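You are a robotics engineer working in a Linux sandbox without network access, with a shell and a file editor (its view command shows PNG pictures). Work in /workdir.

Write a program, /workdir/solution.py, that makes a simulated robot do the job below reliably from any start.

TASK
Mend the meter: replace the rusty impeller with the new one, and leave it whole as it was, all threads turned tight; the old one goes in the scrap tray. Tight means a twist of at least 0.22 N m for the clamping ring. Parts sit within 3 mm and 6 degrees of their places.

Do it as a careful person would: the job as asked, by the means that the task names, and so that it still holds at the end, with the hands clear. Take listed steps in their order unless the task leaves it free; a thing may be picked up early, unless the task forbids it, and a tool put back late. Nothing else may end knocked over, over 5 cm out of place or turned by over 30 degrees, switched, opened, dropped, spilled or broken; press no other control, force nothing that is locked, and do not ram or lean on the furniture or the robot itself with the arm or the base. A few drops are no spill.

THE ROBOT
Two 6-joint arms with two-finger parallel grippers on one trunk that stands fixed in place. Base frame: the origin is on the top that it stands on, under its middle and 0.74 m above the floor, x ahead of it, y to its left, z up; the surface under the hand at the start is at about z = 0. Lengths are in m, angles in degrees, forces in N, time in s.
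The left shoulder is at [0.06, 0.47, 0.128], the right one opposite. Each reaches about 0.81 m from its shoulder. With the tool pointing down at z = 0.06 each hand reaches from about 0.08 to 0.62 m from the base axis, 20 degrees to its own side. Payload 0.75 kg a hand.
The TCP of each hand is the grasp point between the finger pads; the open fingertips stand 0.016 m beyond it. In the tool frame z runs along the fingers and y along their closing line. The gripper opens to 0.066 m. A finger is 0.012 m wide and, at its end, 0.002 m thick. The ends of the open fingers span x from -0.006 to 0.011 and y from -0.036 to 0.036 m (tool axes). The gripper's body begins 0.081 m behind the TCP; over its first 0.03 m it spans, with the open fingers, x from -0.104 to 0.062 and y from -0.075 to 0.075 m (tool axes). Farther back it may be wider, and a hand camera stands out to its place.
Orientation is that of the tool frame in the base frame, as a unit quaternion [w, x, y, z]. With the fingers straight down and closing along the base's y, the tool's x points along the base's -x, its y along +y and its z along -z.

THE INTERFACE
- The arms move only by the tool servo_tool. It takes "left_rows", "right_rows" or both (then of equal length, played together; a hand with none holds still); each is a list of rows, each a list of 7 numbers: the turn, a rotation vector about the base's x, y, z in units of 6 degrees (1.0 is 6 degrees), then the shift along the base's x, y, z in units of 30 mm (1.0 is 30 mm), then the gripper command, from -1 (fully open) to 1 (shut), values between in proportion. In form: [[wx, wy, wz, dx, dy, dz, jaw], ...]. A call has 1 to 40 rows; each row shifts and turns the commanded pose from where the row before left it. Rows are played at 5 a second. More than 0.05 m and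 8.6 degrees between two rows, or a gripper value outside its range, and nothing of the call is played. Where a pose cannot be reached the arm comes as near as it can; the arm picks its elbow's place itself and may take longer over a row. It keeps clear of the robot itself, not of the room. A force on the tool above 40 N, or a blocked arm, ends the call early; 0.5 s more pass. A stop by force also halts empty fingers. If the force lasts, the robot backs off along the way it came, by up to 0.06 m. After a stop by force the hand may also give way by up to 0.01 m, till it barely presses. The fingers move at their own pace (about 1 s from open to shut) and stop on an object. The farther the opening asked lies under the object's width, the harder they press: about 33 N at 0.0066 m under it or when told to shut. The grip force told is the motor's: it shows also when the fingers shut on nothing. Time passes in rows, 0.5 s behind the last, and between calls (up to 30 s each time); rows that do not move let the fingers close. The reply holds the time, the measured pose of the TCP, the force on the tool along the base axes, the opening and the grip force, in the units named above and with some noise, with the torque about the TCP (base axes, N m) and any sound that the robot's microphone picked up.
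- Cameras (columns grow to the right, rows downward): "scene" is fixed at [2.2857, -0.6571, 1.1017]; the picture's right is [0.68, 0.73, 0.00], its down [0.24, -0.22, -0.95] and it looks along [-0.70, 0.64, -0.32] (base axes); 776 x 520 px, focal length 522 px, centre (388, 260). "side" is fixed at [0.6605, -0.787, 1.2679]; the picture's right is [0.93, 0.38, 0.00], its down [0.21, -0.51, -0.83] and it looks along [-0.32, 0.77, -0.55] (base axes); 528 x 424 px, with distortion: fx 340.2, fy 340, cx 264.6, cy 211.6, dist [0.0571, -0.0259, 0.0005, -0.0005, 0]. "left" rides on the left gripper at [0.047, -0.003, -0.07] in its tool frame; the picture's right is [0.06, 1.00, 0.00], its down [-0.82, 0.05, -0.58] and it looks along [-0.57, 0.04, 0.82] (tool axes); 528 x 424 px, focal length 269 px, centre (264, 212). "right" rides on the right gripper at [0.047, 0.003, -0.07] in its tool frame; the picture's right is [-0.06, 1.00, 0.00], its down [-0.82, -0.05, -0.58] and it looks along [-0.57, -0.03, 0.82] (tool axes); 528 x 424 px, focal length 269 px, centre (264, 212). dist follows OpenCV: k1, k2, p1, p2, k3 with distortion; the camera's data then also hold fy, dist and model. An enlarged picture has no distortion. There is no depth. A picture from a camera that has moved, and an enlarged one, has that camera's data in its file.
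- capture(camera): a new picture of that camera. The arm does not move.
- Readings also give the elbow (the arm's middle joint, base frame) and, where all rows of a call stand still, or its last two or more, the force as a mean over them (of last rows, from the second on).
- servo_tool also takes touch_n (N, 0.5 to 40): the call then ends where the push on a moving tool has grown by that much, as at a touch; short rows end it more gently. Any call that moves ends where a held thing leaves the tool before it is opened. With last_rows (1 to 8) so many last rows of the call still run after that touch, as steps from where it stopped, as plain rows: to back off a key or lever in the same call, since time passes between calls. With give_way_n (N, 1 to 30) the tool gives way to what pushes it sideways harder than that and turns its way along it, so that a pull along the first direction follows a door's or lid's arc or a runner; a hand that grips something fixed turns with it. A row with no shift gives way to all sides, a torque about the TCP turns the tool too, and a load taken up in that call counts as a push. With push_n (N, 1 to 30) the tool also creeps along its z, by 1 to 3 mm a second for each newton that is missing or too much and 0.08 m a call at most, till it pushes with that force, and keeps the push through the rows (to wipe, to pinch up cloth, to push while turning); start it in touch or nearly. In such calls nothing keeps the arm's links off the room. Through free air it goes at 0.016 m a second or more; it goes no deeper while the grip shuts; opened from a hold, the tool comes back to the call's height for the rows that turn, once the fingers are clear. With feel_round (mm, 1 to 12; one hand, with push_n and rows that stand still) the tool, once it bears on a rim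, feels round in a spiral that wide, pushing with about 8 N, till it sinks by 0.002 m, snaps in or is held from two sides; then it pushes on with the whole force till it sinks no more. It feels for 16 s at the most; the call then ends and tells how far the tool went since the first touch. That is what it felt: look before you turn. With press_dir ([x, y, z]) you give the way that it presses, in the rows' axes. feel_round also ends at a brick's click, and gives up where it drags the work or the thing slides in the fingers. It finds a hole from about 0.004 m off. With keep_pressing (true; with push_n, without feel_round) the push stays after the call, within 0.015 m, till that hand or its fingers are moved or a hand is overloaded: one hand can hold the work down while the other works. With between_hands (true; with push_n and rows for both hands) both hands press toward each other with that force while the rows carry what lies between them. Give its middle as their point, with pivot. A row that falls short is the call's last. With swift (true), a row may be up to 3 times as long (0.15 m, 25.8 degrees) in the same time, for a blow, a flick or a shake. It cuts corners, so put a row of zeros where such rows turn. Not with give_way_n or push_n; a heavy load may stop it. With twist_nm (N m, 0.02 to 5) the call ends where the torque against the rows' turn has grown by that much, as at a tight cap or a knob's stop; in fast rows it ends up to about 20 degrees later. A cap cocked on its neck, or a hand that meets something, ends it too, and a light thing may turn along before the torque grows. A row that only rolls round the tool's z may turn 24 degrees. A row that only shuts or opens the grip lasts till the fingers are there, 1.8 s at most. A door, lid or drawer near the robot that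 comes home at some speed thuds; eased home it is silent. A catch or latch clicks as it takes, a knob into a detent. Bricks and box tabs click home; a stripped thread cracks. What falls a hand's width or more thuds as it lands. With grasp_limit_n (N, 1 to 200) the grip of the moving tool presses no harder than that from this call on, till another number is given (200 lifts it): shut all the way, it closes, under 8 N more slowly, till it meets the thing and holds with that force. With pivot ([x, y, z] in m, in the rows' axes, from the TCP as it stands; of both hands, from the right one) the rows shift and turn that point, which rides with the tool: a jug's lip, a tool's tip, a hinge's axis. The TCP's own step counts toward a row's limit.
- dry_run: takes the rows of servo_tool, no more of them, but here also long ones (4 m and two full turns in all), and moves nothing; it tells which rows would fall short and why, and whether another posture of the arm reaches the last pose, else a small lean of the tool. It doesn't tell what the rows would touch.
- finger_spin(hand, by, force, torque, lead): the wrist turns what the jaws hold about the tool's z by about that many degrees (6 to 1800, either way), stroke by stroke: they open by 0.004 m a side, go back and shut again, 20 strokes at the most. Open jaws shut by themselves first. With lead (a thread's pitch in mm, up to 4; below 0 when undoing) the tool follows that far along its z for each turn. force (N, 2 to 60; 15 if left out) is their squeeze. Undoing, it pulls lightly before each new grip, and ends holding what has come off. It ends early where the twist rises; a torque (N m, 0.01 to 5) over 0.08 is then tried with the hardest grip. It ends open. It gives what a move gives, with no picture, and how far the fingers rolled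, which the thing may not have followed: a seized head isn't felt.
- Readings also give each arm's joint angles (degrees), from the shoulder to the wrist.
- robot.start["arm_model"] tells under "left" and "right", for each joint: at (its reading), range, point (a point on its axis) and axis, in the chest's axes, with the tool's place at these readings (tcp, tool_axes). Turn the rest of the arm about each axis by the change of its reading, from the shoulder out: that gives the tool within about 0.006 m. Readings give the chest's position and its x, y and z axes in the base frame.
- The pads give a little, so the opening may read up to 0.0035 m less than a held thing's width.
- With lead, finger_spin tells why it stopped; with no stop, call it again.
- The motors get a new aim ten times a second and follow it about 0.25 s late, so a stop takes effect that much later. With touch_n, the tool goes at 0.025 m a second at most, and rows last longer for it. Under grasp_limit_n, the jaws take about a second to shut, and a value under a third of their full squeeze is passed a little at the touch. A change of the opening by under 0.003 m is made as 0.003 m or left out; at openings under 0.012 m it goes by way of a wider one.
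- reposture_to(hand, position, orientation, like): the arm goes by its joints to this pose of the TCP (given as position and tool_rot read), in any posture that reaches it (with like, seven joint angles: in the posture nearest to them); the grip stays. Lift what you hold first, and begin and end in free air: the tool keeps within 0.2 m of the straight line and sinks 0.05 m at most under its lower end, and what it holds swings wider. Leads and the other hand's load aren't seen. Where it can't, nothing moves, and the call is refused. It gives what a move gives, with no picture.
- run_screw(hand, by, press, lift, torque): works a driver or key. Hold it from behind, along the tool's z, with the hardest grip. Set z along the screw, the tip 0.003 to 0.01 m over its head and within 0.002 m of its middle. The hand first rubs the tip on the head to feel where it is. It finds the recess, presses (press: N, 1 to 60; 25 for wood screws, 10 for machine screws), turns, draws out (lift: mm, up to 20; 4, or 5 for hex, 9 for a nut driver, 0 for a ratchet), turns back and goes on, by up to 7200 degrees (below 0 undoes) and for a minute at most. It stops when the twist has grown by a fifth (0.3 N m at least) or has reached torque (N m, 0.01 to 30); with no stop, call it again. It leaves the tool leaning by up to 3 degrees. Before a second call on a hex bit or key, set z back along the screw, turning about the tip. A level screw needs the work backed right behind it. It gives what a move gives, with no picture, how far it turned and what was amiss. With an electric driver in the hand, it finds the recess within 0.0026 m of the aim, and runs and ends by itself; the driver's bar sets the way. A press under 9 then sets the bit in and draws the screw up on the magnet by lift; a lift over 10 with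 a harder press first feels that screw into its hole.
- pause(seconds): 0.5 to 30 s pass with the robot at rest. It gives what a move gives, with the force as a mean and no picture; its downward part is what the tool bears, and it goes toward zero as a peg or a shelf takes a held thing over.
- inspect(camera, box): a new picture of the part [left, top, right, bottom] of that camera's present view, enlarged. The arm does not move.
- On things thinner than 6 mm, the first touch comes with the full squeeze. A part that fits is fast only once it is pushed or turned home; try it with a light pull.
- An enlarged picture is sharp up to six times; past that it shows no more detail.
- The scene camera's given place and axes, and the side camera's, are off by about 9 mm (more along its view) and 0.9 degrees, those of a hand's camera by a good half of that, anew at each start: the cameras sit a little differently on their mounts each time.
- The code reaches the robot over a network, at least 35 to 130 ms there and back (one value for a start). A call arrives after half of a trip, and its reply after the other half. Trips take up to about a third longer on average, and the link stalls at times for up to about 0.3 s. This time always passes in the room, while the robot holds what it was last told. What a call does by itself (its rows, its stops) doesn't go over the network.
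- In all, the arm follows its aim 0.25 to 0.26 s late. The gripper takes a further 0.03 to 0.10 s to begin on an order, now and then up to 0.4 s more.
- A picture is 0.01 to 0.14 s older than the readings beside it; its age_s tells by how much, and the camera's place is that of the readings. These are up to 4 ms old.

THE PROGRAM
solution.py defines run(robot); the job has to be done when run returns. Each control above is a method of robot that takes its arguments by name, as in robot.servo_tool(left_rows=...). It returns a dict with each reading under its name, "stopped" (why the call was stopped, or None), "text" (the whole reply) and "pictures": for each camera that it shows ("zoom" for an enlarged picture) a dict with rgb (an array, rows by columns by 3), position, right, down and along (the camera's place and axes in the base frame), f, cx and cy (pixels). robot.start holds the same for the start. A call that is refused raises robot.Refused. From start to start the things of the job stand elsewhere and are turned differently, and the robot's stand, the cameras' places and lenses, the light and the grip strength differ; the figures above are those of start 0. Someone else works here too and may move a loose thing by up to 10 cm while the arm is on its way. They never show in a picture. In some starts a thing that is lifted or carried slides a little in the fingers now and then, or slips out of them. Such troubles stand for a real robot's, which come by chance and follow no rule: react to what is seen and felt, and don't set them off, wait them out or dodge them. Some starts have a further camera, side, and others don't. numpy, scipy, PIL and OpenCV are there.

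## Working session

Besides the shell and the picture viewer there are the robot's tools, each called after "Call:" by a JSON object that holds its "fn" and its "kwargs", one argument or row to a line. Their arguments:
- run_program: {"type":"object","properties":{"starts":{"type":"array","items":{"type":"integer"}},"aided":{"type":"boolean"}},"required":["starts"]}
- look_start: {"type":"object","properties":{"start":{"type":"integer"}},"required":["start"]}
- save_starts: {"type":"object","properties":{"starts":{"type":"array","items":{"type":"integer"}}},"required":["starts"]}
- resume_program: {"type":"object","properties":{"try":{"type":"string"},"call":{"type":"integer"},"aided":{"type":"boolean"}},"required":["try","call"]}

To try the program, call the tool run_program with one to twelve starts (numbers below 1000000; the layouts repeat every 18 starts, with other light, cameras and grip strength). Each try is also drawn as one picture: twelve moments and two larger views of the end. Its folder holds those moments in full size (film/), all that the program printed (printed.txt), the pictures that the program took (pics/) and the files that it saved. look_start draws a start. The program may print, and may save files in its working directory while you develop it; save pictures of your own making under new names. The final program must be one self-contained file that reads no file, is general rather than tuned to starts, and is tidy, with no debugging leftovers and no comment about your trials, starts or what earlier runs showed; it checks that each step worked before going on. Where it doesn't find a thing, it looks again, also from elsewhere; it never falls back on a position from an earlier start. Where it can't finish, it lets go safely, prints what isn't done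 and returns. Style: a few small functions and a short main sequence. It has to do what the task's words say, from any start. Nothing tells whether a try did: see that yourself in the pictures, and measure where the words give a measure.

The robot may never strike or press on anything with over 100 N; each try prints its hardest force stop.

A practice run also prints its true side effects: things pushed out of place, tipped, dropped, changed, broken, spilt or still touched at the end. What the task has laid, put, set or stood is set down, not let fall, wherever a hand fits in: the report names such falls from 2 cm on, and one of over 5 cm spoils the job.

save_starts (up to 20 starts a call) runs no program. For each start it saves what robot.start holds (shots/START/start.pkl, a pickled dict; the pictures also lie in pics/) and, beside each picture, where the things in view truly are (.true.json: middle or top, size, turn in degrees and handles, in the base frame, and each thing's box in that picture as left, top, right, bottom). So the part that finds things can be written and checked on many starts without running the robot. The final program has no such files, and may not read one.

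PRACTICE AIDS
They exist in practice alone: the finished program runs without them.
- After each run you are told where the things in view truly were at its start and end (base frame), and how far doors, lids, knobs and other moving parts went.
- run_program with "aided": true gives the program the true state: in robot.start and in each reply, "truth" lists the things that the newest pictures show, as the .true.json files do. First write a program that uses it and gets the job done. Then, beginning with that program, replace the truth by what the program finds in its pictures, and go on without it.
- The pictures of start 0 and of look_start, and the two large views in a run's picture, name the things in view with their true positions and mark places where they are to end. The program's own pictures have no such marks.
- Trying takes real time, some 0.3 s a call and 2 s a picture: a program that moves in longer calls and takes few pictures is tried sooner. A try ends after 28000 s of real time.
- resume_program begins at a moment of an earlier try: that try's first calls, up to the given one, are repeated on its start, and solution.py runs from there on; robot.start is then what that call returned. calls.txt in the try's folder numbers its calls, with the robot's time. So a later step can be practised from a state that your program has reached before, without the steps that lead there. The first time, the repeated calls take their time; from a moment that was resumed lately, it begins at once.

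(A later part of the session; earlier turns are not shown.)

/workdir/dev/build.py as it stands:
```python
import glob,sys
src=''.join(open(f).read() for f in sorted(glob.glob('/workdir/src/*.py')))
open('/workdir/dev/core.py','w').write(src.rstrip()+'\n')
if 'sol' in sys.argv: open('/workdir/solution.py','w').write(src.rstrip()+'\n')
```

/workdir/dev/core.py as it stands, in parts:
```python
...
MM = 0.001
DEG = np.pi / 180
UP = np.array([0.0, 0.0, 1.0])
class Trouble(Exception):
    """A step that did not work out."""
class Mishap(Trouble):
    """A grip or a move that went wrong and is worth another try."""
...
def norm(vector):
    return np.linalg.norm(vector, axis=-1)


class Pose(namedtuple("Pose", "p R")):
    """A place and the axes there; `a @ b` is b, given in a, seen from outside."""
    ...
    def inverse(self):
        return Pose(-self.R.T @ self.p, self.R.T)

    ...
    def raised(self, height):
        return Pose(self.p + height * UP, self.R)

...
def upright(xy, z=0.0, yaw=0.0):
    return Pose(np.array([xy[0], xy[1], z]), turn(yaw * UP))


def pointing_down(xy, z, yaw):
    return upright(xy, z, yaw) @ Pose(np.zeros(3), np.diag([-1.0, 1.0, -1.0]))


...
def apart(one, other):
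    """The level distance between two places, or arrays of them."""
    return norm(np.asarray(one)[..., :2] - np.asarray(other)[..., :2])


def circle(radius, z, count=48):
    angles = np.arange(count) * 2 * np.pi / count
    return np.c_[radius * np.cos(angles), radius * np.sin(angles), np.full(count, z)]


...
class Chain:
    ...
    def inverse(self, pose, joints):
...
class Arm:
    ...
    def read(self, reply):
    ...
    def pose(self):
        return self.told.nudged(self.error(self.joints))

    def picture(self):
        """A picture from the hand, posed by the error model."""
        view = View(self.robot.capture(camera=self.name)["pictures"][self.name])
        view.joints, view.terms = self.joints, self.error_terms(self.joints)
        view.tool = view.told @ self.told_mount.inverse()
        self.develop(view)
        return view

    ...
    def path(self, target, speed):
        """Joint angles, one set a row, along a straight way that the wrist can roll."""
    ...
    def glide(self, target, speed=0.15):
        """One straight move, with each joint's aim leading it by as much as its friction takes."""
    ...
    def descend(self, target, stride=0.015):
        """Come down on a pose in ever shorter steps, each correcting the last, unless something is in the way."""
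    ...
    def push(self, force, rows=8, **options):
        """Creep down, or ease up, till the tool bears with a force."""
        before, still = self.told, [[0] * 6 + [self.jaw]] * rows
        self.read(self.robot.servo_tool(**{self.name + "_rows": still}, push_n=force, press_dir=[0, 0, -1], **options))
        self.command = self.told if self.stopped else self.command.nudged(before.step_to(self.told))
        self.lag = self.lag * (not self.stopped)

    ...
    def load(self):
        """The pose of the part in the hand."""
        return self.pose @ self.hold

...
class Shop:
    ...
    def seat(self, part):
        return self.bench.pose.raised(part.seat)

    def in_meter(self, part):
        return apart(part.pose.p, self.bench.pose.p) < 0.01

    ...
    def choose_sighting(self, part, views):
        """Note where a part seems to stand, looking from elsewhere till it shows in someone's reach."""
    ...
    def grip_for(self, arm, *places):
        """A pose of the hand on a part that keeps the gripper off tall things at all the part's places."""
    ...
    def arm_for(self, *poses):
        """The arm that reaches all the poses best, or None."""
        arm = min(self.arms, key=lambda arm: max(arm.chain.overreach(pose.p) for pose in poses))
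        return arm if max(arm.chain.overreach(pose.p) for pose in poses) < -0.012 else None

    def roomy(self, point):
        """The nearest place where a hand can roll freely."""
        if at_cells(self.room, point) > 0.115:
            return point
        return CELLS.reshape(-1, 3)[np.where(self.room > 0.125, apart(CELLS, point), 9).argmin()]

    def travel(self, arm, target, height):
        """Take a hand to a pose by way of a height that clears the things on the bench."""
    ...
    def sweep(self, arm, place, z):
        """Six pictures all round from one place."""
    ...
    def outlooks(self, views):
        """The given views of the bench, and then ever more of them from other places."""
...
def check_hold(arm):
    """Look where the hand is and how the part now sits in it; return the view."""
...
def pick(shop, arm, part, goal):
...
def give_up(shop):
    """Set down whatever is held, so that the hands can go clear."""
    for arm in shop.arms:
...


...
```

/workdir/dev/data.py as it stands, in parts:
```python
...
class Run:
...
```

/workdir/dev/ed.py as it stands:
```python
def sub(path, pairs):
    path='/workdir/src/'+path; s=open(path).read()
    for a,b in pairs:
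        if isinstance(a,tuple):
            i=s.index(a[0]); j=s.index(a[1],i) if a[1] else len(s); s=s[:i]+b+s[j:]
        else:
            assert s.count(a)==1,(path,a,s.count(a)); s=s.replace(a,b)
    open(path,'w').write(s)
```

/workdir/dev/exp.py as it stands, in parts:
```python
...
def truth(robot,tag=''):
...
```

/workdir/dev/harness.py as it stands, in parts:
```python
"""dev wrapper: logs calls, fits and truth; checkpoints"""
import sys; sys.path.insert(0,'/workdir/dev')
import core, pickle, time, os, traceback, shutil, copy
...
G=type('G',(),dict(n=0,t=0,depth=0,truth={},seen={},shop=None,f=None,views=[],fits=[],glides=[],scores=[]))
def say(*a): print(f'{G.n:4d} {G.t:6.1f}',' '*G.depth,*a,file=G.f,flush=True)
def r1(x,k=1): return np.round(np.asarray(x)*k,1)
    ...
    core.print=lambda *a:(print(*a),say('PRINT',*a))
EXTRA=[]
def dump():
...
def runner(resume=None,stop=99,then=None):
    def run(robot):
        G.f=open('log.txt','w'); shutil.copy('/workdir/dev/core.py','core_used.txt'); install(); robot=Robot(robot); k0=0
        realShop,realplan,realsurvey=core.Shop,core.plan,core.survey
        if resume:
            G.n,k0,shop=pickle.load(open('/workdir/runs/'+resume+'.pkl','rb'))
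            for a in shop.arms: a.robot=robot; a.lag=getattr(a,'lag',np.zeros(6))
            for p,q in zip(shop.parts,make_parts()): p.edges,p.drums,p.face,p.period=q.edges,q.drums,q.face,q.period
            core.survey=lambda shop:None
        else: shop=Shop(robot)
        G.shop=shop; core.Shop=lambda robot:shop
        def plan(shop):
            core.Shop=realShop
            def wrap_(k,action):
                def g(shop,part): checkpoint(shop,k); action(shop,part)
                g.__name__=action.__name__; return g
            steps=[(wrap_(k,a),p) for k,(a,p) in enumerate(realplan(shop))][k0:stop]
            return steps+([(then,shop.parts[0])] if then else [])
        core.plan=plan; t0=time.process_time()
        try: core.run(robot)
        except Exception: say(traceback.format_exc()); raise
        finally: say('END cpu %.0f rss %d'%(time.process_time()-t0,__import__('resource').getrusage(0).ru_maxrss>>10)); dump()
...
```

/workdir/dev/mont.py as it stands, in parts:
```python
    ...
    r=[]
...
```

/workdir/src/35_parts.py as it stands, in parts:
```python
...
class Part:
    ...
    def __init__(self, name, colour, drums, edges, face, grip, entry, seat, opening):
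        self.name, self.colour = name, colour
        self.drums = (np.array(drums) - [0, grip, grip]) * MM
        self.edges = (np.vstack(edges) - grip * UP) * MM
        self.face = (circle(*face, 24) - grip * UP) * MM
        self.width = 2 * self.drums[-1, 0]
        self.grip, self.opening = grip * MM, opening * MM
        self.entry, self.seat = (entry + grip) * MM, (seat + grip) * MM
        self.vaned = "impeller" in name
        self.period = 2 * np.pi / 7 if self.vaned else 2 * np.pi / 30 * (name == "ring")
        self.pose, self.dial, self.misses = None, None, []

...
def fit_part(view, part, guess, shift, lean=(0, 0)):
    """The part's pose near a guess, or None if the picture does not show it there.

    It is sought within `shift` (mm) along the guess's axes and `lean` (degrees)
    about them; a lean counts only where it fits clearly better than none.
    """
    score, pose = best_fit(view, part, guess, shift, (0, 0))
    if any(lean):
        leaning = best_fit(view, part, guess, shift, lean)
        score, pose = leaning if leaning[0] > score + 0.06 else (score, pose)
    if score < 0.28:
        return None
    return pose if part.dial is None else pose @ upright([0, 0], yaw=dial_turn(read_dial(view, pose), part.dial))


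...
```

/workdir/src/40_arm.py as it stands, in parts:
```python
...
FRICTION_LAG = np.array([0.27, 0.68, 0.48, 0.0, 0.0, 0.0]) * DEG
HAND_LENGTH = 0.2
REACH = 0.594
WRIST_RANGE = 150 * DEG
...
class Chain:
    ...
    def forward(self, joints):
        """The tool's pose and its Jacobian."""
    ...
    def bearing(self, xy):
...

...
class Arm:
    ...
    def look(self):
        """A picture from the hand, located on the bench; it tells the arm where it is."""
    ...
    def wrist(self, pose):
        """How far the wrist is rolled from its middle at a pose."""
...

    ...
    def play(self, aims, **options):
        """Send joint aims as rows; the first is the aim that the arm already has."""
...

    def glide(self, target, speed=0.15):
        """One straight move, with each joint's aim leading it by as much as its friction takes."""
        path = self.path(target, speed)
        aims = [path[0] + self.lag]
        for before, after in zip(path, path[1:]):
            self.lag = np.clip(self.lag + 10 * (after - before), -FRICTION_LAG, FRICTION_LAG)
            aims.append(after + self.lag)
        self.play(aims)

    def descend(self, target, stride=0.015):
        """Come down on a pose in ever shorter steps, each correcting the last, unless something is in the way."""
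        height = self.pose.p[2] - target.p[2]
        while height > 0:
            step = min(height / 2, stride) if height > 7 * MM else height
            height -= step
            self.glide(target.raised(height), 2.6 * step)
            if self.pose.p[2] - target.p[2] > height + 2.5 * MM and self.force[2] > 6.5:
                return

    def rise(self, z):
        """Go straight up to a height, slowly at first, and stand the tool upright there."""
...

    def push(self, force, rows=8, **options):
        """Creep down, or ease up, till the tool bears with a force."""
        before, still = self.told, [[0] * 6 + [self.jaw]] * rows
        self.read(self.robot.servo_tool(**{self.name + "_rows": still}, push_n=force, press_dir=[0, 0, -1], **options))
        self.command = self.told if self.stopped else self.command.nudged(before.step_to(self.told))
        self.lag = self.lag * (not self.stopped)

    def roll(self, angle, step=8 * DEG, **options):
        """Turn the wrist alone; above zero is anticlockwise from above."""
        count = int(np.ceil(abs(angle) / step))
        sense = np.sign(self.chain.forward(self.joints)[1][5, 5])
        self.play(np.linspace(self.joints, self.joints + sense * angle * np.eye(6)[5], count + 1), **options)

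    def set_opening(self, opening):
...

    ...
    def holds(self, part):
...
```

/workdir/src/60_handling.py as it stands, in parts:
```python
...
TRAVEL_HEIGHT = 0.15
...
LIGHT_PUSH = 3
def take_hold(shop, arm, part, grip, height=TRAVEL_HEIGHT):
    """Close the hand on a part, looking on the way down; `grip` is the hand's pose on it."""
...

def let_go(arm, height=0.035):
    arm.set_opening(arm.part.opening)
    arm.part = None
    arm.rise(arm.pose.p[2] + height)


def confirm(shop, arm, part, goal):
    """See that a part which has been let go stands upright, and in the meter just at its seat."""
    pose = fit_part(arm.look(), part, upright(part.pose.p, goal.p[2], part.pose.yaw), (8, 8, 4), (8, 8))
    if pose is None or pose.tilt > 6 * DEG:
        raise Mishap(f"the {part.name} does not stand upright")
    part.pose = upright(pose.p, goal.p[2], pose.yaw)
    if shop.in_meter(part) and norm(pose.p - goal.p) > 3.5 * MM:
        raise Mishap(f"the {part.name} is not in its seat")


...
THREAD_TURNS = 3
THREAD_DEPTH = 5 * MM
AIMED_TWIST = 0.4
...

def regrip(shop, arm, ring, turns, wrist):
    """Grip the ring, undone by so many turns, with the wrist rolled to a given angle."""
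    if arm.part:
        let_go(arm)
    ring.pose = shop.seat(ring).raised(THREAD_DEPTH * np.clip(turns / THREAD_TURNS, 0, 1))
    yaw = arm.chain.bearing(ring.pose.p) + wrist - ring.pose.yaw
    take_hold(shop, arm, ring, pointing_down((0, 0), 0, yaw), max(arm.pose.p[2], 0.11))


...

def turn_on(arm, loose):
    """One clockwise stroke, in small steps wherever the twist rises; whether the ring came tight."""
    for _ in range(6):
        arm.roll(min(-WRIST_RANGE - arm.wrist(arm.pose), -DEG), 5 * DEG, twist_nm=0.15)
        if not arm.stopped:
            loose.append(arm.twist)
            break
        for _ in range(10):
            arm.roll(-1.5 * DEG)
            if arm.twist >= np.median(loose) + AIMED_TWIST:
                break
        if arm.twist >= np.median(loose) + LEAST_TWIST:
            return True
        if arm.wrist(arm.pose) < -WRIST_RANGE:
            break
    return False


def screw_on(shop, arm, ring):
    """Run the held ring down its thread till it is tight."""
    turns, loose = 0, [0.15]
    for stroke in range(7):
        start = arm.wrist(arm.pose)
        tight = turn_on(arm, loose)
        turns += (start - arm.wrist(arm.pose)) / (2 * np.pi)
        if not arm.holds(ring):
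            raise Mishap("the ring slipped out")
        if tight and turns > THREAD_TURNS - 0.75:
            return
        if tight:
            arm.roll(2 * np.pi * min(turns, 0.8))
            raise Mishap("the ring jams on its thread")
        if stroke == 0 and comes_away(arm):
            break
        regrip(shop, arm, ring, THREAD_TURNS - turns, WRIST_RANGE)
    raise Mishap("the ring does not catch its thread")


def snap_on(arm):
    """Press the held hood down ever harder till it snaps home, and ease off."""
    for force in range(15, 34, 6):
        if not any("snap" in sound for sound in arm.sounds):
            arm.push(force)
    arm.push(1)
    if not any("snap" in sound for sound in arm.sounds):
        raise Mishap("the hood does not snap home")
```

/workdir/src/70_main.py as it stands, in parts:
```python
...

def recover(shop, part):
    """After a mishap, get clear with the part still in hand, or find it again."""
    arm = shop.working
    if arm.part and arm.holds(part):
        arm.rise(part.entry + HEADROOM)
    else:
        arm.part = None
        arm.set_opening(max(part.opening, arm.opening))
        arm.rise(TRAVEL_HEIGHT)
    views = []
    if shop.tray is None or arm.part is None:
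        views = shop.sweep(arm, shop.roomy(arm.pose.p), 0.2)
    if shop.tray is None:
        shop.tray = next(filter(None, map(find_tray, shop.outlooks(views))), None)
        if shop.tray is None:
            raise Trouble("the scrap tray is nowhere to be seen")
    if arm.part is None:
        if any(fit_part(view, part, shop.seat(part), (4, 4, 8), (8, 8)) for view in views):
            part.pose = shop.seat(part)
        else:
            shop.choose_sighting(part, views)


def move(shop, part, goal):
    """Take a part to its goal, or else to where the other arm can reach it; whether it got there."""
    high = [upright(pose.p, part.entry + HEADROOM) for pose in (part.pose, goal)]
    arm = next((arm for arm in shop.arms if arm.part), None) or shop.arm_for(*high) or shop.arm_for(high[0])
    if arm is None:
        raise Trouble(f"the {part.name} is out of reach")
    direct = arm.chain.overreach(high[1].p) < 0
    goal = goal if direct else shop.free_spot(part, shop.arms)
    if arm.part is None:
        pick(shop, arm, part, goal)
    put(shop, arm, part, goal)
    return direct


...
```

```bash
cd /workdir; sed -i 's/leaning\[0\] > score + 0.06/leaning[0] > score + 0.02/' src/35_parts.py; python3 dev/build.py; grep CKPT runs/024_start4/log.txt; cat > solution.py <<'EOF'
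import sys; sys.path.insert(0,'/workdir/dev')
from harness import *
def then(shop,_):
    ring=shop.parts[2]; seat=shop.seat(ring); arm=shop.arm_for(seat)
    core.pick(shop,arm,ring,seat)
    goal=upright(seat.p,.082,arm.load.yaw)
    shop.travel(arm,(goal@arm.hold.inverse()).raised(.03),.13); core.check_hold(arm)
    def rep(tag): say('@@',tag,r1(arm.load.p-goal.p,1000),'hold',r1(arm.hold.p,1000),'tilt',r1(arm.load.tilt/DEG),arm.force)
    for off in (3,0),(-3,0),(0,3),(0,-3),(2,0),(-2,0),(0,2),(0,-2),(1,1),(-1,-1),(0,0):
        g=Pose(goal.p+np.r_[off,0]*MM,goal.R)
        arm.descend(g@arm.hold.inverse(),.008); arm.push(3,5); rep(('land',off)); core.check_hold(arm); rep('  seen')
        for k in range(3):
            if arm.load.p[2]-goal.p[2]<.001: break
            arm.glide(upright(goal.p,arm.load.p[2]-.0005,goal.yaw)@arm.hold.inverse(),.01); arm.push(3,5); rep('  slid')
        arm.glide(arm.pose.raised(.02),.04); rep('  up'); core.check_hold(arm)
        if arm.load.p[2]-goal.p[2]<.01: break
    core.give_up(shop)
run=runner('024_start4/ck7',7,then)
EOF
```

```text
  41   66.9  CKPT 0 41
  70  107.0  CKPT 1 70
  96  136.3  CKPT 2 96
 164  269.0  CKPT 3 164
 191  302.1  CKPT 4 191
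 220  335.5  CKPT 5 220
 261  386.3  CKPT 6 261
 297  433.2  CKPT 7 297
 379  599.2  CKPT 8 379
 411  636.5  CKPT 9 411
```

Call:
{"fn": "resume_program", "kwargs": {
  "try": "024_start4",
  "call": 297,
  "aided": true
}}

```text
start 4: the program ran to its end; ended at 499 s after 50 calls; force stops 0; side effects: none; picture: runs/030_start4/film.png
truly, at the start (base frame, m): new impeller middle [0.123, -0.055, 0.025], turned 176.0 degrees; meter register middle [0.245, 0.0, 0.087], turned 90.0 degrees; meter hood middle [0.245, 0.0, 0.077], turned 90.0 degrees; scrap top [0.02, 0.14, 0.004], turned 90.0 degrees; scrap tray middle [0.02, 0.14, 0.015], turned 90.0 degrees
truly, at the end (base frame, m): new impeller middle [0.245, 0.0, 0.053], turned 179.0 degrees; sealing plate middle [0.245, 0.0, 0.07], turned 89.0 degrees; meter register middle [0.244, 0.191, 0.013], turned 88.0 degrees; clamping ring middle [0.36, 0.183, 0.008], turned 79.0 degrees; meter hood middle [0.381, 0.068, 0.027], turned 90.0 degrees; rusty impeller middle [0.01, 0.142, 0.029], turned 82.0 degrees; scrap top [0.02, 0.14, 0.004], turned 90.0 degrees
The meter is mended.
```

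```bash
cd /workdir; grep "@@\|XX\|!!\|\*\*" runs/030_start4/log.txt | cut -c1-150
```

```text
 323  465.4  @@ ('land', (3, 0)) [4.6 0.  2.6] hold [-0.2  0.   1. ] tilt 0.2 [ 5.8 -7.8  7.9]
 324  465.4  @@   seen [ 5.1 -0.2  1.8] hold [-0.6  0.1  1.6] tilt 0.2 [ 5.8 -7.8  7.9]
 326  469.8  @@   slid [-0.1 -0.2 -1.7] hold [-0.6  0.1  1.6] tilt 1.2 [  6.2 -10.3   6.4]
 327  471.1  @@   up [-1.8  1.9  6.3] hold [-0.6  0.1  1.6] tilt 0.3 [ 1.1  0.9 -6.6]
```

```bash
cd /workdir; cat > /tmp/e.py <<'EOF'
import sys; sys.path.insert(0,'/workdir/dev')
from ed import sub
sub('35_parts.py',[
("self.pose, self.dial, self.misses = None, None, []","self.pose, self.dial, self.misses, self.turns = None, None, [], 3 * (name == \"ring\")"),
])
sub('40_arm.py',[
(("    def glide(self, target","    def descend("),'''    def lead(self, change):
        """How far the aims must lead the joints, against their friction, after a change of these."""
        self.lag = np.clip(self.lag + 10 * change, -FRICTION_LAG, FRICTION_LAG)
        return self.lag

    def glide(self, target, speed=0.15):
        """One straight move."""
        path = self.path(target, speed)
        aims = [path[0] + self.lag]
        self.play(aims + [after + self.lead(after - before) for before, after in zip(path, path[1:])])

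'''),
(("    def push(self, force","    def roll("),'''    def push(self, force, rows=5):
        """Creep down, or ease up, till the tool bears with a force."""
        self.lead(np.linalg.solve(self.chain.forward(self.joints)[1], np.r_[-0.005 * UP, 0, 0, 0]))
        self.play([self.joints] * (rows + 1), push_n=force, press_dir=[0, 0, -1])

'''),
])
sub('60_handling.py',[
(("    check_hold(arm)\n    arm.descend(goal @","def let_go("),'''    check_hold(arm)
    arm.descend(goal @ arm.hold.inverse(), 8 * MM if into_meter else 15 * MM)
    arm.push(LIGHT_PUSH)
    if into_meter:
        settle(arm, goal)
    if not arm.holds(part) or arm.load.p[2] - goal.p[2] > 8 * MM:
        raise Mishap(f"the {part.name} does not go down")
    part.pose = arm.load


def settle(arm, goal):
    """Where the held part has landed on a rim, look and slide it off into its seat."""
    def seated():
        return max(arm.load.p[2] - goal.p[2], apart(arm.load.p, goal.p)) < 2.5 * MM

    for aside in [0, *circle(1.3 * MM, 0, 4)]:
        if arm.part.name == "ring" or not seated():
            check_hold(arm)
        if seated():
            return
        aim = Pose(goal.p + aside, goal.R) @ arm.hold.inverse()
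        arm.glide(aim.raised(arm.load.p[2] - goal.p[2]), 0.01)
        arm.descend(aim, 8 * MM) if arm.load.p[2] - goal.p[2] > 6 * MM else None
        arm.push(LIGHT_PUSH)
    raise Mishap(f"the {arm.part.name} does not go into its seat")


'''),
("THREAD_DEPTH = 5 * MM","THREAD_DEPTH = 3 * MM"),
(("def regrip(","def turn_on("),'''def regrip(shop, arm, ring, wrist):
    """Grip the ring anew, with the wrist rolled to a given angle."""
    if arm.part:
        let_go(arm)
    yaw = arm.chain.bearing(ring.pose.p) + wrist - ring.pose.yaw
    take_hold(shop, arm, ring, pointing_down((0, 0), 0, yaw), max(arm.pose.p[2], 0.11))


def count_turns(shop, ring, angle):
    """Note that the ring has been turned on its thread; above zero is anticlockwise."""
    ring.turns -= angle / (2 * np.pi)
    ring.pose = shop.seat(ring).raised(THREAD_DEPTH * np.clip(1 - ring.turns / THREAD_TURNS, 0, 1))


def comes_away(arm):
    """Whether what the hand holds follows a light pull."""
    start = arm.pose
    arm.glide(start.raised(0.016), 0.03)
    return arm.pose.p[2] - start.p[2] > 8 * MM


def unscrew(shop, arm, ring):
    """Turn the ring till it comes away."""
    shop.travel(arm, pointing_down(ring.pose.p, 0.13, arm.chain.bearing(ring.pose.p) - WRIST_RANGE), TRAVEL_HEIGHT)
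    for _ in range(8):
        regrip(shop, arm, ring, -WRIST_RANGE)
        arm.roll(2 * WRIST_RANGE)
        count_turns(shop, ring, 2 * WRIST_RANGE)
        if ring.turns < 0.1 and comes_away(arm):
            ring.turns = 0
            return
    raise Trouble("the ring does not come off")


'''),
(("def screw_on(","def snap_on("),'''def screw_on(shop, arm, ring):
    """Run the held ring down its thread till it is tight."""
    loose = [0.15]
    for stroke in range(7):
        start = arm.wrist(arm.pose)
        tight = turn_on(arm, loose)
        count_turns(shop, ring, arm.wrist(arm.pose) - start)
        if not arm.holds(ring):
            raise Mishap("the ring slipped out")
        if tight and ring.turns > THREAD_TURNS - 0.75:
            return
        let_go(arm)
        if tight:
            raise Mishap("the ring jams on its thread")
        if stroke == 0:
            confirm(shop, arm, ring, ring.pose)
        regrip(shop, arm, ring, WRIST_RANGE)
    let_go(arm)
    raise Mishap("the ring does not catch its thread")


'''),
("            arm.push(force)\n    arm.push(1)","            arm.push(force, 8)\n    arm.push(1, 8)"),
("""    if shop.in_meter(part) and norm(pose.p - goal.p) > 3.5 * MM:""","""    if shop.in_meter(part) and norm(pose.p - goal.p) > 4 * MM:"""),
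])
sub('70_main.py',[
(("def recover(","def move("),'''def lies_in_meter(shop, arm, part):
    """Look whether a part that is not in the hand is in the meter, and note just where."""
    seat = shop.seat(part)
    if arm is not shop.arm_for(seat) or apart(arm.pose.p, seat.p) > 0.08:
        return False
    shop.travel(arm, (seat @ shop.grip_for(arm, seat)).raised(0.05), TRAVEL_HEIGHT)
    pose = fit_part(arm.look(), part, seat.raised(3 * MM), (7, 7, 7), (16, 16))
    if pose:
        part.pose = upright(pose.p, pose.p[2], pose.yaw)
    return pose is not None


def recover(shop, part):
    """After a mishap, get clear with the part still in hand, or find it again."""
    arm = shop.working
    if arm.part and (part.turns or not arm.holds(part)):
        arm.part = None
    if arm.part is None:
        arm.set_opening(max(part.opening, arm.opening))
    arm.rise(TRAVEL_HEIGHT)
    if shop.tray is None:
        views = shop.sweep(arm, shop.roomy(arm.pose.p), 0.2)
        shop.tray = next(filter(None, map(find_tray, shop.outlooks(views))), None)
        if shop.tray is None:
            raise Trouble("the scrap tray is nowhere to be seen")
    if arm.part is None and not lies_in_meter(shop, arm, part):
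        shop.choose_sighting(part, shop.sweep(arm, shop.roomy(arm.pose.p), 0.2))
        part.turns = 0


'''),
])
EOF
python3 /tmp/e.py; sed -i 's/        arm.descend(aim, 8 \* MM) if arm.load.p\[2\] - goal.p\[2\] > 6 \* MM else None/        if arm.load.p[2] - goal.p[2] > 6 * MM:\n            arm.descend(aim, 8 * MM)/' src/60_handling.py; python3 dev/build.py
sed -i "s/EXTRA=\[\]/EXTRA=['settle','lies_in_meter']/; s/p.edges,p.drums,p.face,p.period=q.edges,q.drums,q.face,q.period/p.edges,p.drums,p.face,p.period=q.edges,q.drums,q.face,q.period; p.turns=getattr(p,'turns',q.turns*(k0<3))/" dev/harness.py
cat > solution.py <<'EOF'
import sys; sys.path.insert(0,'/workdir/dev')
from harness import *
run=runner()
EOF
grep -n "self.command" src/40_arm.py; rm -rf runs/00[2-9]_* runs/01[0-8]_*; free -m
```

```text
63:        self.command = pointing_down(self.told.p, self.told.p[2] + 0.01, self.told.yaw)
152:        sag = self.chain.inverse(self.command, self.joints) - aims[0]
153:        poses = [self.command]
162:            self.command = self.told if self.stopped else batch[-1]
176:        reply = self.robot.dry_run(**{self.name + "_rows": [self.row(self.command, told)]})
               total        used        free      shared  buff/cache   available
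Mem:            3984         345        3657          13         211        3639
Swap:              0           0           0
```

```bash
cd /workdir/dev; cat > t.py <<'EOF'
from data import *
for run in '029_start7','030_start4':
    g=Run(run).d['glides']
    for x in g[::max(1,len(g)//14)]: print(x['n'],x['arm'][0],((x['lead']-x['lag'])/DEG).round(2),(x['q']/DEG).round())
    print()
EOF
python3 t.py
```

```text
299 r [ 0.25 -1.04 -0.84 -0.41  0.24  0.2 ] [ 68.  30.  60.   1.  90. -10.]
310 r [ 0.23 -0.93 -0.7  -0.11 -0.05 -0.03] [ 44.  22. 101.   0.  58. -24.]
322 r [ 0.03 -1.59  0.11  0.08 -0.97  0.17] [  68.   32.   66.    1.   82. -153.]
350 r [ 0.49 -0.47  0.14 -1.19 -0.54  1.  ] [  68.   32.   68.    1.   82. -153.]
365 r [ 0.63 -0.48  0.6  -1.14 -0.78  1.25] [  68.   32.   67.    1.   82. -153.]
380 r [ 0.52 -0.59  0.31 -1.15 -0.85  1.27] [  68.   33.   68.    1.   80. -153.]
395 r [ 0.56 -0.36  0.37 -1.2  -0.91  1.2 ] [  68.   33.   70.    1.   78. -153.]
410 r [ 0.68 -0.46  0.12 -1.28 -0.55  1.39] [  68.   33.   70.    1.   77. -152.]
433 r [ 0.1   0.67 -0.05 -0.59 -0.98  1.51] [ 55.   5. 118.   0.  58.  -6.]
444 r [ 0.15 -0.54  0.18  0.08  0.17  1.07] [68. 31. 63.  1. 87.  7.]
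458 r [ 0.04 -0.81  0.91 -0.23 -0.42  1.13] [68. 31. 60.  1. 90.  7.]
469 r [ 0.13 -1.19  1.85 -0.68 -0.79  1.33] [ 49.  30.  51.   1. 100. -13.]
491 r [ 0.11  0.01  0.28 -0.61 -1.04  0.97] [ 45.  24.  88.   1.  70. -17.]
502 r [ 0.04 -0.68  1.08 -0.11 -0.77  1.  ] [68. 31. 58.  1. 92.  5.]
512 r [ 0.02 -0.28  0.63 -0.29 -0.98  0.95] [68. 32. 68.  0. 81.  5.]

299 l [ 0.28 -1.44 -1.08 -0.08  0.22 -0.2 ] [67. 29. 60.  3. 89. 21.]
301 l [ 0.04 -1.27 -0.69 -0.04 -0.06 -0.42] [43. 16. 97.  3. 67.  6.]
304 l [ 0.06 -1.48 -0.12 -0.03 -0.42 -0.09] [43. 18. 99.  3. 63.  6.]
306 l [ 0.02 -1.49 -0.28 -0.06 -0.25 -0.47] [42. 19. 99.  3. 62.  6.]
309 l [-0.08 -1.55 -0.28  0.09 -0.28 -0.42] [ 43.  21. 101.   3.  58.   6.]
311 l [-0.05 -1.16 -0.72 -0.03  0.17 -0.07] [ 43.  21. 102.   3.  57.   6.]
314 l [ 0.39 -1.42 -0.84 -0.07  0.2  -0.21] [42. 13. 91.  3. 76.  6.]
316 l [ 0.25 -0.99 -0.99 -0.02 -0.06 -0.12] [67. 31. 66.  3. 83. 31.]
319 l [ 0.17 -1.49 -0.85 -0.06 -0.04 -0.42] [67. 32. 67.  3. 81. 31.]
321 l [ 0.23 -1.52 -0.8  -0.14  0.17 -0.18] [67. 33. 69.  3. 79. 31.]
325 l [ 0.41 -1.66 -0.29 -0.23 -0.26  0.4 ] [67. 32. 70.  3. 78. 31.]
329 l [ 0.33 -2.69 -0.87 -0.32 -0.1   0.31] [67. 31. 67.  3. 83. 31.]
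331 l [-0.05 -2.   -1.45  0.45  0.36 -0.67] [43. 12. 91.  2. 76.  7.]
334 l [-0.11 -2.6  -0.58  0.19 -0.12 -0.15] [43. 19. 98.  3. 64.  6.]
337 l [-0.44 -3.13 -0.21  0.49  0.13 -0.69] [ 43.  20. 101.   3.  58.   7.]
339 l [-0.3  -3.05 -0.22  0.62 -0.18 -1.23] [ 43.  21. 102.   3.  58.   7.]
343 l [-0.28 -3.11 -0.23  0.44  0.12 -0.71] [ 43.  18. 100.   3.  63.   7.]
345 l [-0.07  0.36 -5.87  0.5   2.48 -0.63] [ 42.  13.  55.   3. 112.   6.]
347 l [-0.57 -0.19 -3.03  0.84  0.91 -0.64] [  3. -20.  92.   2. 108.  -2.]
```

```bash
cd /workdir; cat > /tmp/e.py <<'EOF'
import sys; sys.path.insert(0,'/workdir/dev')
from ed import sub
sub('40_arm.py',[
("        self.command = pointing_down(self.told.p, self.told.p[2] + 0.01, self.told.yaw)\n","        self.command = pointing_down(self.told.p, self.told.p[2] + SAG, self.told.yaw)\n"),
("HAND_LENGTH = 0.2\n","SAG = 0.01\nHAND_LENGTH = 0.2\n"),
("""        sag = self.chain.inverse(self.command, self.joints) - aims[0]
        poses = [self.command]
""","""        poses = [Pose(self.chain.forward(aims[0])[0].p + SAG * UP, self.command.R)]
        sag = self.chain.inverse(poses[0], self.joints) - aims[0]
"""),
])
EOF
python3 /tmp/e.py; python3 dev/build.py
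```

```text
(no output)
```

Call:
{"fn": "run_program", "kwargs": {
  "starts": [10,11,12,13,14,15,16,17],
  "aided": true
}}

```text
start 10: the program ran to its end; ended at 688 s after 440 calls; force stops 0; side effects: none; picture: runs/031_start10/film.png
truly, at the start (base frame, m): new impeller middle [0.366, 0.035, 0.025], turned -153.0 degrees; meter register middle [0.245, 0.05, 0.087], turned 90.0 degrees; meter hood middle [0.245, 0.05, 0.077], turned 90.0 degrees; scrap top [0.02, 0.19, 0.004], turned 90.0 degrees; scrap tray middle [0.02, 0.19, 0.015], turned 90.0 degrees
truly, at the end (base frame, m): new impeller middle [0.244, 0.05, 0.053], turned -154.0 degrees; meter register middle [0.246, 0.05, 0.087], turned 91.0 degrees; meter hood middle [0.245, 0.05, 0.077], turned 90.0 degrees; rusty impeller middle [0.026, 0.197, 0.029], turned 90.0 degrees; scrap top [0.02, 0.19, 0.004], turned 90.0 degrees
The meter is mended.

start 11: the program ran to its end; ended at 707 s after 497 calls; force stops 0; side effects: none; picture: runs/031_start11/film.png
truly, at the start (base frame, m): new impeller middle [0.117, 0.008, 0.025], turned 20.0 degrees; meter register middle [0.173, -0.103, 0.087], turned 45.0 degrees; meter hood middle [0.173, -0.103, 0.077], turned 45.0 degrees; scrap top [0.113, 0.156, 0.004], turned 45.0 degrees; scrap tray middle [0.113, 0.156, 0.015], turned 45.0 degrees
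truly, at the end (base frame, m): new impeller middle [0.173, -0.102, 0.053], turned 16.0 degrees; sealing plate middle [0.173, -0.102, 0.07], turned 45.0 degrees; meter register middle [0.173, -0.102, 0.087], turned 45.0 degrees; meter hood middle [0.173, -0.103, 0.077], turned 45.0 degrees; rusty impeller middle [0.112, 0.157, 0.029], turned 45.0 degrees; scrap top [0.113, 0.156, 0.004], turned 45.0 degrees
The meter is mended.

start 12: the program ran to its end; ended at 672 s after 461 calls; force stops 0; side effects: none; picture: runs/031_start12/film.png
truly, at the start (base frame, m): new impeller middle [0.126, -0.04, 0.025], turned 89.0 degrees; meter register middle [0.18, -0.244, 0.087], turned -45.0 degrees; meter hood middle [0.18, -0.244, 0.077], turned -45.0 degrees; scrap top [0.438, -0.184, 0.004], turned -45.0 degrees; scrap tray middle [0.438, -0.184, 0.015], turned -45.0 degrees
truly, at the end (base frame, m): new impeller middle [0.181, -0.243, 0.053], turned 89.0 degrees; meter register middle [0.181, -0.244, 0.087], turned -46.0 degrees; meter hood middle [0.18, -0.244, 0.077], turned -42.0 degrees; rusty impeller middle [0.443, -0.18, 0.029], turned -44.0 degrees; scrap top [0.438, -0.184, 0.004], turned -45.0 degrees; scrap tray middle [0.438, -0.184, 0.015], turned -45.0 degrees
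Trying again: the ring is not where it was
The meter is mended.

start 13: the program ran to its end; ended at 674 s after 465 calls; force stops 0; side effects: none; picture: runs/031_start13/film.png
truly, at the start (base frame, m): new impeller middle [0.31, 0.193, 0.025], turned -112.0 degrees; meter register middle [0.18, 0.244, 0.087], turned -135.0 degrees; meter hood middle [0.18, 0.244, 0.077], turned -135.0 degrees; scrap top [0.24, -0.014, 0.004], turned -135.0 degrees
truly, at the end (base frame, m): meter register middle [0.18, 0.244, 0.087], turned -135.0 degrees; meter hood middle [0.18, 0.244, 0.077], turned -135.0 degrees; rusty impeller middle [0.243, -0.013, 0.029], turned -135.0 degrees; scrap top [0.24, -0.014, 0.004], turned -135.0 degrees
Trying again: the plate is not where it was
The meter is mended.

start 14: the program ran to its end; ended at 655 s after 442 calls; force stops 0; side effects: none; picture: runs/031_start14/film.png
truly, at the start (base frame, m): new impeller middle [0.136, -0.109, 0.025], turned -7.0 degrees; meter register middle [0.11, -0.244, 0.087], turned -45.0 degrees; meter hood middle [0.11, -0.244, 0.077], turned -45.0 degrees; scrap top [0.368, -0.184, 0.004], turned -45.0 degrees; scrap tray middle [0.368, -0.184, 0.015], turned -45.0 degrees
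truly, at the end (base frame, m): new impeller middle [0.111, -0.243, 0.053], turned -6.0 degrees; meter register middle [0.11, -0.243, 0.087], turned -45.0 degrees; meter hood middle [0.11, -0.244, 0.077], turned -45.0 degrees; rusty impeller middle [0.373, -0.183, 0.029], turned -42.0 degrees; scrap top [0.368, -0.184, 0.004], turned -45.0 degrees; scrap tray middle [0.368, -0.184, 0.015], turned -45.0 degrees
The meter is mended.

start 15: the program ran to its end; ended at 696 s after 469 calls; force stops 0; side effects: none; picture: runs/031_start15/film.png
truly, at the start (base frame, m): new impeller middle [0.095, 0.03, 0.025], turned -147.0 degrees; meter register middle [0.245, 0.0, 0.087], turned 90.0 degrees; meter hood middle [0.245, 0.0, 0.077], turned 90.0 degrees; scrap top [0.02, 0.14, 0.004], turned 90.0 degrees; scrap tray middle [0.02, 0.14, 0.015], turned 90.0 degrees
truly, at the end (base frame, m): new impeller middle [0.245, 0.0, 0.053], turned -147.0 degrees; meter register middle [0.245, 0.0, 0.087], turned 90.0 degrees; clamping ring middle [0.245, 0.0, 0.066], turned 157.0 degrees; meter hood middle [0.245, 0.0, 0.077], turned 91.0 degrees; rusty impeller middle [0.012, 0.141, 0.029], turned 89.0 degrees; scrap top [0.02, 0.14, 0.004], turned 90.0 degrees
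Trying again: the fingers do not get down round the register
The meter is mended.

start 16: the program ran to its end; ended at 649 s after 449 calls; force stops 0; side effects: none; picture: runs/031_start16/film.png
truly, at the start (base frame, m): new impeller middle [0.039, -0.191, 0.025], turned 97.0 degrees; meter register middle [0.245, 0.0, 0.087], turned 90.0 degrees; meter hood middle [0.245, 0.0, 0.077], turned 90.0 degrees; scrap tray middle [0.02, 0.14, 0.015], turned 90.0 degrees
truly, at the end (base frame, m): new impeller middle [0.245, 0.001, 0.053], turned 101.0 degrees; meter register middle [0.245, -0.001, 0.087], turned 89.0 degrees; meter hood middle [0.245, 0.0, 0.077], turned 87.0 degrees
The meter is mended.

start 17: the program ran to its end; ended at 674 s after 446 calls; force stops 0; side effects: none; picture: runs/031_start17/film.png
truly, at the start (base frame, m): new impeller middle [0.255, 0.152, 0.025], turned 21.0 degrees; meter register middle [0.11, 0.244, 0.087], turned -135.0 degrees; meter hood middle [0.11, 0.244, 0.077], turned -135.0 degrees; scrap top [0.17, -0.014, 0.004], turned -135.0 degrees; water meter leaflet middle [0.462, -0.005, 0.133], turned -136.0 degrees
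truly, at the end (base frame, m): new impeller middle [0.111, 0.244, 0.053], turned 21.0 degrees; meter register middle [0.109, 0.243, 0.087], turned -137.0 degrees; meter hood middle [0.11, 0.244, 0.077], turned -135.0 degrees; rusty impeller middle [0.165, -0.014, 0.029], turned -137.0 degrees; scrap top [0.17, -0.014, 0.004], turned -135.0 degrees
The meter is mended.
```

```bash
cd /workdir; cat > dev/sm.py <<'EOF'
import sys,re,glob,os,numpy as np
for d in sorted(sum([glob.glob(f'/workdir/runs/{a}*') for a in sys.argv[1:]],[])):
    L=open(d+'/log.txt').read().split('\n'); print('==',os.path.basename(d),L[-2].split('END')[-1]); step=''; tw=[]; slides=0; insettle=False; fz=0
    for i,l in enumerate(L):
        w=l.split()
        if len(w)>3 and w[2] in('lay_aside','scrap','refit'): step=' '.join(w[2:4])
        m=re.search(r'F\[ *(\S+) +(\S+) +(\S+) *\] T(\S+)',l)
        if m:
            if 'roll' in l and step=='refit ring': tw.append(float(m[4]))
            if step!='refit hood': fz=max(fz,abs(float(m[3])))
        if ' settle ' in l: insettle=True
        elif insettle and re.search('let_go|screw_on|snap_on|XX',l): insettle=False
        elif insettle and ' push ' in l: print('   slide',step,l[:4])
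        show=re.search(r'XX|\*\*|NOFIT|Error|Traceback',l) or ('!!' in l and not re.search('heard (snap|pop)|torque grew',l))
        m=re.search(r' FIT .*? \[([^]]*)\] step \[([^]]*)\]',l)
        if m:
            s=np.array(m[2].split(),float); sc=max(map(float,m[1].split()))
            if np.linalg.norm(s[:3])>(3 if len(m[1].split())>1 else 9) or np.linalg.norm(s[3:5])>3 or sc<.36: show=True
        if show: print('  ',step,'|',re.sub(' +',' ',l)[:170])
    print('   twist',tw and (np.median(tw[:3]),tw[-1]),'maxFz',fz,'unlocated',sum('UNLOC' in l for l in L))
EOF
python3 dev/sm.py 031
```

```text
== 031_start10  cpu 51 rss 332
   twist (np.float64(0.21), 0.51) maxFz 10.6 unlocated 0
== 031_start11  cpu 58 rss 332
   refit plate |  330 447.8 FIT plate pic 330 [0.56 0.57] step [ 0.1 -0.1 3. 0. 0. 0. ] err [-3.9 -1.7 3. ] tilt 0.0/2 yaw 45/45.0
   twist (np.float64(0.14), 0.67) maxFz 11.4 unlocated 0
== 031_start12  cpu 57 rss 371
   refit ring |  293 403.6 NOFIT ring pic 293 [0.] step ([ 312.6 -379.2 19. ] y-118 t0.0) TRUE [0.34, -0.308, 0.008] tilt 0
   refit ring |  293 403.6 XX Mishap the ring is not where it was
   refit register |  421 623.7 FIT register pic 421 [0.65 0.67] step [ 0.4 -1.6 1.8 3.4 -0.9 6. ] err [-4.3 3.3 1.8] tilt 3.5/0 yaw 141/-46.0
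   refit hood |  440 644.5 FIT hood pic 440 [0.52 0.63] step [ 0.1 0.1 -7.4 -2.7 1.6 -0. ] err [-4. 3.8 -0.5] tilt 3.5/3 yaw 60/-42.0
   refit hood |  443 647.6 FIT hood pic 443 [0.52 0.63] step [ 0.1 -0.1 -0.1 -2.9 1.7 -0. ] err [-3.6 4.3 -1. ] tilt 0.4/0 yaw 60/-42.0
   twist (np.float64(0.07), 0.53) maxFz 9.8 unlocated 0
== 031_start13  cpu 52 rss 374
   refit new |  247 346.2 FIT new impeller pic 247 [0.45 0.49] step [-1.4 1.8 2.6 -1.3 -1.5 0. ] err [3.9 2.1 2.6] tilt 2.0/0 yaw -0/-113.0
   refit plate |  257 358.2 NOFIT plate pic 257 [0.] step ([441.7 384.1 32. ] y45 t0.0) TRUE [0.486, 0.332, 0.014] tilt 0
   refit plate |  257 358.2 XX Mishap the plate is not where it was
   twist (np.float64(0.13), 0.66) maxFz 9.2 unlocated 0
== 031_start14  cpu 52 rss 325
   twist (np.float64(0.17), 0.58) maxFz 9.4 unlocated 0
== 031_start15  cpu 53 rss 331
   lay_aside register |  79 111.4 XX Mishap the fingers do not get down round the register
   refit plate |  309 439.9 FIT plate pic 309 [0.59 0.59] step [-0. -0.9 3.4 0. 0. 0. ] err [-1.9 -1.9 3.4] tilt 0.0/1 yaw 90/96.0
   twist (np.float64(0.19), 0.63) maxFz 12.7 unlocated 0
== 031_start16  cpu 51 rss 317
   scrap rusty |  215 309.5 FIT rusty impeller pic 215 [0.47 0.47] step [-0.3 -0.6 3. 0. 0. 0. ] err [5.4 3.4 3. ] tilt 0.0/0 yaw 89/90.0
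   refit plate |  292 404.0 FIT plate pic 292 [0.57 0.57] step [0.1 0.1 3.2 0. 0. 0. ] err [3.6 2. 3.2] tilt 0.0/2 yaw 89/90.0
   refit hood |  425 616.9 FIT hood pic 425 [0.62 0.71] step [ 0.4 -1. -3.4 1.6 0.9 0. ] err [ 3.6 1.7 -1.4] tilt 2.5/3 yaw -61/87.0
   twist (np.float64(0.16), 0.79) maxFz 10.7 unlocated 0
== 031_start17  cpu 54 rss 349
   refit plate |  285 403.3 FIT plate pic 285 [0.57 0.58] step [-0.1 1.1 2.8 0. 0. 0. ] err [0.2 1.9 2.8] tilt 0.0/2 yaw 46/-134.0
   twist (np.float64(0.13), 0.46) maxFz 9.0 unlocated 0
```

```bash
cd /workdir; sed -n '/CKPT 1/,/XX/p' runs/031_start15/log.txt | cut -c1-150; for s in 10 11 12 13 14 15 16 17; do echo -n "$s: "; sed -n '/screw_on/,/CKPT/p' runs/031_start$s/log.txt | grep " roll " | sed -E 's/.*(wr-?[0-9]+) F.* T(-?[0-9.]+) .*/\1:\2/' | tr '\n' ' '; echo; done
```

```text
  69  101.4  CKPT 1 69
  69  101.4  lay_aside register
  69  101.4   pick right register ([ 123. -150.   23.] y90 t0.0)
  69  101.4    make_way right
  70  101.4    take_hold right register ([0. 0. 0.] y-15 t0.0)
  70  101.4       set_opening r 0.066 p[376.6 -68.4  94.6] wr8 F[-1.3 -0.6 -6.2] T0.04 w66.0
  71  103.6       glide r miss [ 0.6  0.1  1.1 -0.1  0.2 -0.1] p[377.2 -68.4 115.7] wr8 F[-0.7 -0.4 -4.9] T-0.04 w66.0
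  72  104.6       glide r miss [ 0.1  0.9 -0.6  0.3  0.1 -0. ] p[376.7 -67.5 149.4] wr8 F[ 1.  -1.1 -5.4] T-0.03 w66.0
  73  106.2       glide r miss [-3.   0.6  2.2  0.5  0.2  0.6] p[240.4  -0.8 152.2] wr7 F[ -5.1 -13.8  -5.3] T0.12 w66.0
  74  107.0       glide r miss [ 2.4  0.8  0.9 -0.2 -0.  -0.2] p[245.7  -0.6 132.9] wr6 F[1.2 2.1 3.7] T0.12 w66.0
  75  107.0       look 75 [ 0.1  0.   0.  -0.  -0.  -0. ] 
  76  108.2       glide r miss [ 0.9 -1.9 -4.5 -0.6  0.1 -0.3] p[244.2  -3.3 113.4] wr6 F[4.9 9.2 2. ] T0.1 w66.0
  77  109.2       glide r miss [-0.6 -0.2  1.8 -0.1 -0.3  0.1] p[242.8  -1.6 109.2] wr6 F[1.2 2.7 2.9] T0.04 w66.0
  78  110.4       glide r miss [ 0.4 -2.1 -2.9  0.   0.1 -0.3] p[243.8  -3.5  99.3] wr6 F[2.1 6.8 2.7] T-0.05 w66.0
  79  111.4       glide r miss [-0.3  0.5  5.7  0.4 -0.2 -0. ] p[243.   -0.9 102.7] wr6 F[ -5.3 -13.8  -1.5] T-0.05 w66.0
  79  111.4     XX Mishap the fingers do not get down round the register
10: wr-149:0.21 wr-150:0.21 wr-149:0.21 wr-20:-0.34 wr-20:0.16 wr-21:0.41 wr-23:0.47 wr-25:0.47 wr-26:0.53 wr-27:0.52 wr-29:0.48 wr-30:0.55 wr-32:0.58 wr-33:0.51 
11: wr-150:0.14 wr-150:0.2 wr-150:0.13 wr-22:-0.4 wr-22:0.4 wr-23:0.42 wr-24:0.44 wr-26:0.46 wr-28:0.49 wr-29:0.49 wr-30:0.48 wr-32:0.53 wr-33:0.52 wr-34:0.67 
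12: wr-150:0.12 wr-149:0.14 wr-150:0.09 wr-21:-0.48 wr-21:0.25 wr-22:0.51 wr-24:0.5 wr-25:0.53 
13: wr-150:0.13 wr-149:0.23 wr-149:0.1 wr-23:-0.44 wr-23:0.02 wr-23:0.43 wr-25:0.48 wr-27:0.46 wr-28:0.49 wr-30:0.5 wr-31:0.48 wr-33:0.46 wr-34:0.66 
14: wr-150:0.17 wr-150:0.15 wr-149:0.2 wr-16:-0.42 wr-16:0.34 wr-17:0.44 wr-19:0.44 wr-20:0.48 wr-21:0.54 wr-23:0.58 
15: wr-149:0.18 wr-150:0.21 wr-150:0.19 wr-25:-0.31 wr-25:0.28 wr-26:0.52 wr-27:0.51 wr-29:0.53 wr-30:0.55 wr-32:0.54 wr-33:0.57 wr-35:0.63 
16: wr-150:0.2 wr-149:0.14 wr-150:0.16 wr-27:-0.45 wr-27:-0.06 wr-27:0.55 wr-29:0.53 wr-31:0.54 wr-32:0.51 wr-33:0.79 
17: wr-150:0.13 wr-150:0.13 wr-150:0.06 wr-17:-0.35 wr-17:0.26 wr-18:0.4 wr-19:0.37 wr-21:0.43 wr-23:0.47 wr-24:0.45 wr-25:0.48 wr-27:0.47 wr-28:0.5 wr-30:0.46 
```

```bash
cd /workdir; grep "CKPT [78]" runs/031_start17/log.txt; cat > solution.py <<'EOF'
import sys; sys.path.insert(0,'/workdir/dev')
from harness import *
def then(shop,_):
    ring=shop.parts[2]; arm=shop.arm_for(shop.seat(ring))
    core.regrip(shop,arm,ring,40*DEG)
    def rep(): arm.picture(); say('@@ yaw',G.truth['ring']['yaw'],G.truth['ring']['centre'],'wr',r1(arm.wrist(arm.pose)/DEG))
    rep()
    for k in range(14):
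        for _ in range(3): arm.roll(1.5*DEG)
        rep()
    for k in range(22):
        for _ in range(3): arm.roll(-1.5*DEG)
        rep()
        if arm.twist>2: break
    core.let_go(arm)
run=runner('031_start17/ck8',8,then)
EOF
cd dev; cat > t.py <<'EOF'
from data import *
for run in sorted(glob.glob('/workdir/runs/031*')):
    g=Run(os.path.basename(run)).d['glides']
    for arm in 'left','right':
        out=[]
        for j in range(3):
            H=FRICTION_LAG[j]; rev=[];same=[]
            for x in g:
                if x['arm']!=arm or x['rows']>4 or x['F'][2]>6.5 or abs(x['want'][j]-x['q0'][j])>4*DEG: continue
                s=np.sign(x['lag'][j]); over=s*(x['q'][j]-x['want'][j])/DEG
                if abs(x['lag'][j])>.99*H and abs(x['lag0'][j])>.99*H: (rev if x['lag'][j]*x['lag0'][j]<0 else same).append(over)
            if len(rev)>5: out.append(f'q{j} h {H/DEG-np.median(rev)/2:.2f} (n{len(rev)} sd{np.std(rev):.2f}) same {np.mean(same):.2f} sd{np.std(same):.2f}')
        if out: print(run[-7:],arm[0],' | '.join(out))
EOF
python3 t.py
```

```text
 285  403.3  CKPT 7 285
 373  583.5  CKPT 8 373
start10 l q0 h 0.21 (n75 sd0.15) same 0.04 sd0.09 | q1 h 0.65 (n44 sd0.32) same 0.00 sd0.15 | q2 h 0.51 (n45 sd0.30) same 0.02 sd0.22
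start11 l q2 h 0.44 (n6 sd0.29) same 0.07 sd0.23
start11 r q0 h 0.30 (n34 sd0.13) same 0.00 sd0.09 | q1 h 0.62 (n41 sd0.29) same 0.01 sd0.16 | q2 h 0.44 (n42 sd0.24) same -0.00 sd0.19
start12 r q0 h 0.27 (n65 sd0.16) same 0.05 sd0.14 | q1 h 0.43 (n54 sd0.34) same 0.05 sd0.17 | q2 h 0.55 (n42 sd0.28) same -0.02 sd0.19
start13 l q0 h 0.22 (n83 sd0.17) same 0.06 sd0.12 | q1 h 0.41 (n51 sd0.31) same 0.06 sd0.19 | q2 h 0.49 (n38 sd0.16) same -0.04 sd0.24
start14 r q0 h 0.30 (n50 sd0.16) same 0.02 sd0.14 | q1 h 0.34 (n49 sd0.31) same 0.06 sd0.18 | q2 h 0.55 (n36 sd0.21) same -0.03 sd0.17
start15 l q0 h 0.21 (n8 sd0.17) same 0.02 sd0.09 | q1 h 0.82 (n9 sd0.36) same 0.06 sd0.28 | q2 h 0.57 (n6 sd0.28) same 0.55 sd1.18
start15 r q0 h 0.29 (n48 sd0.16) same 0.03 sd0.12 | q1 h 0.77 (n49 sd0.29) same -0.03 sd0.21 | q2 h 0.50 (n45 sd0.45) same 0.07 sd0.32
start16 l q0 h 0.31 (n40 sd0.13) same 0.03 sd0.08 | q1 h 0.71 (n41 sd0.27) same 0.02 sd0.17 | q2 h 0.42 (n38 sd0.31) same 0.01 sd0.27
start16 r q0 h 0.29 (n7 sd0.07) same 0.03 sd0.07 | q1 h 0.48 (n8 sd0.42) same -0.02 sd0.22
start17 l q0 h 0.30 (n61 sd0.16) same 0.05 sd0.17 | q1 h 0.37 (n44 sd0.34) same 0.05 sd0.21 | q2 h 0.45 (n39 sd0.22) same -0.03 sd0.20
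```

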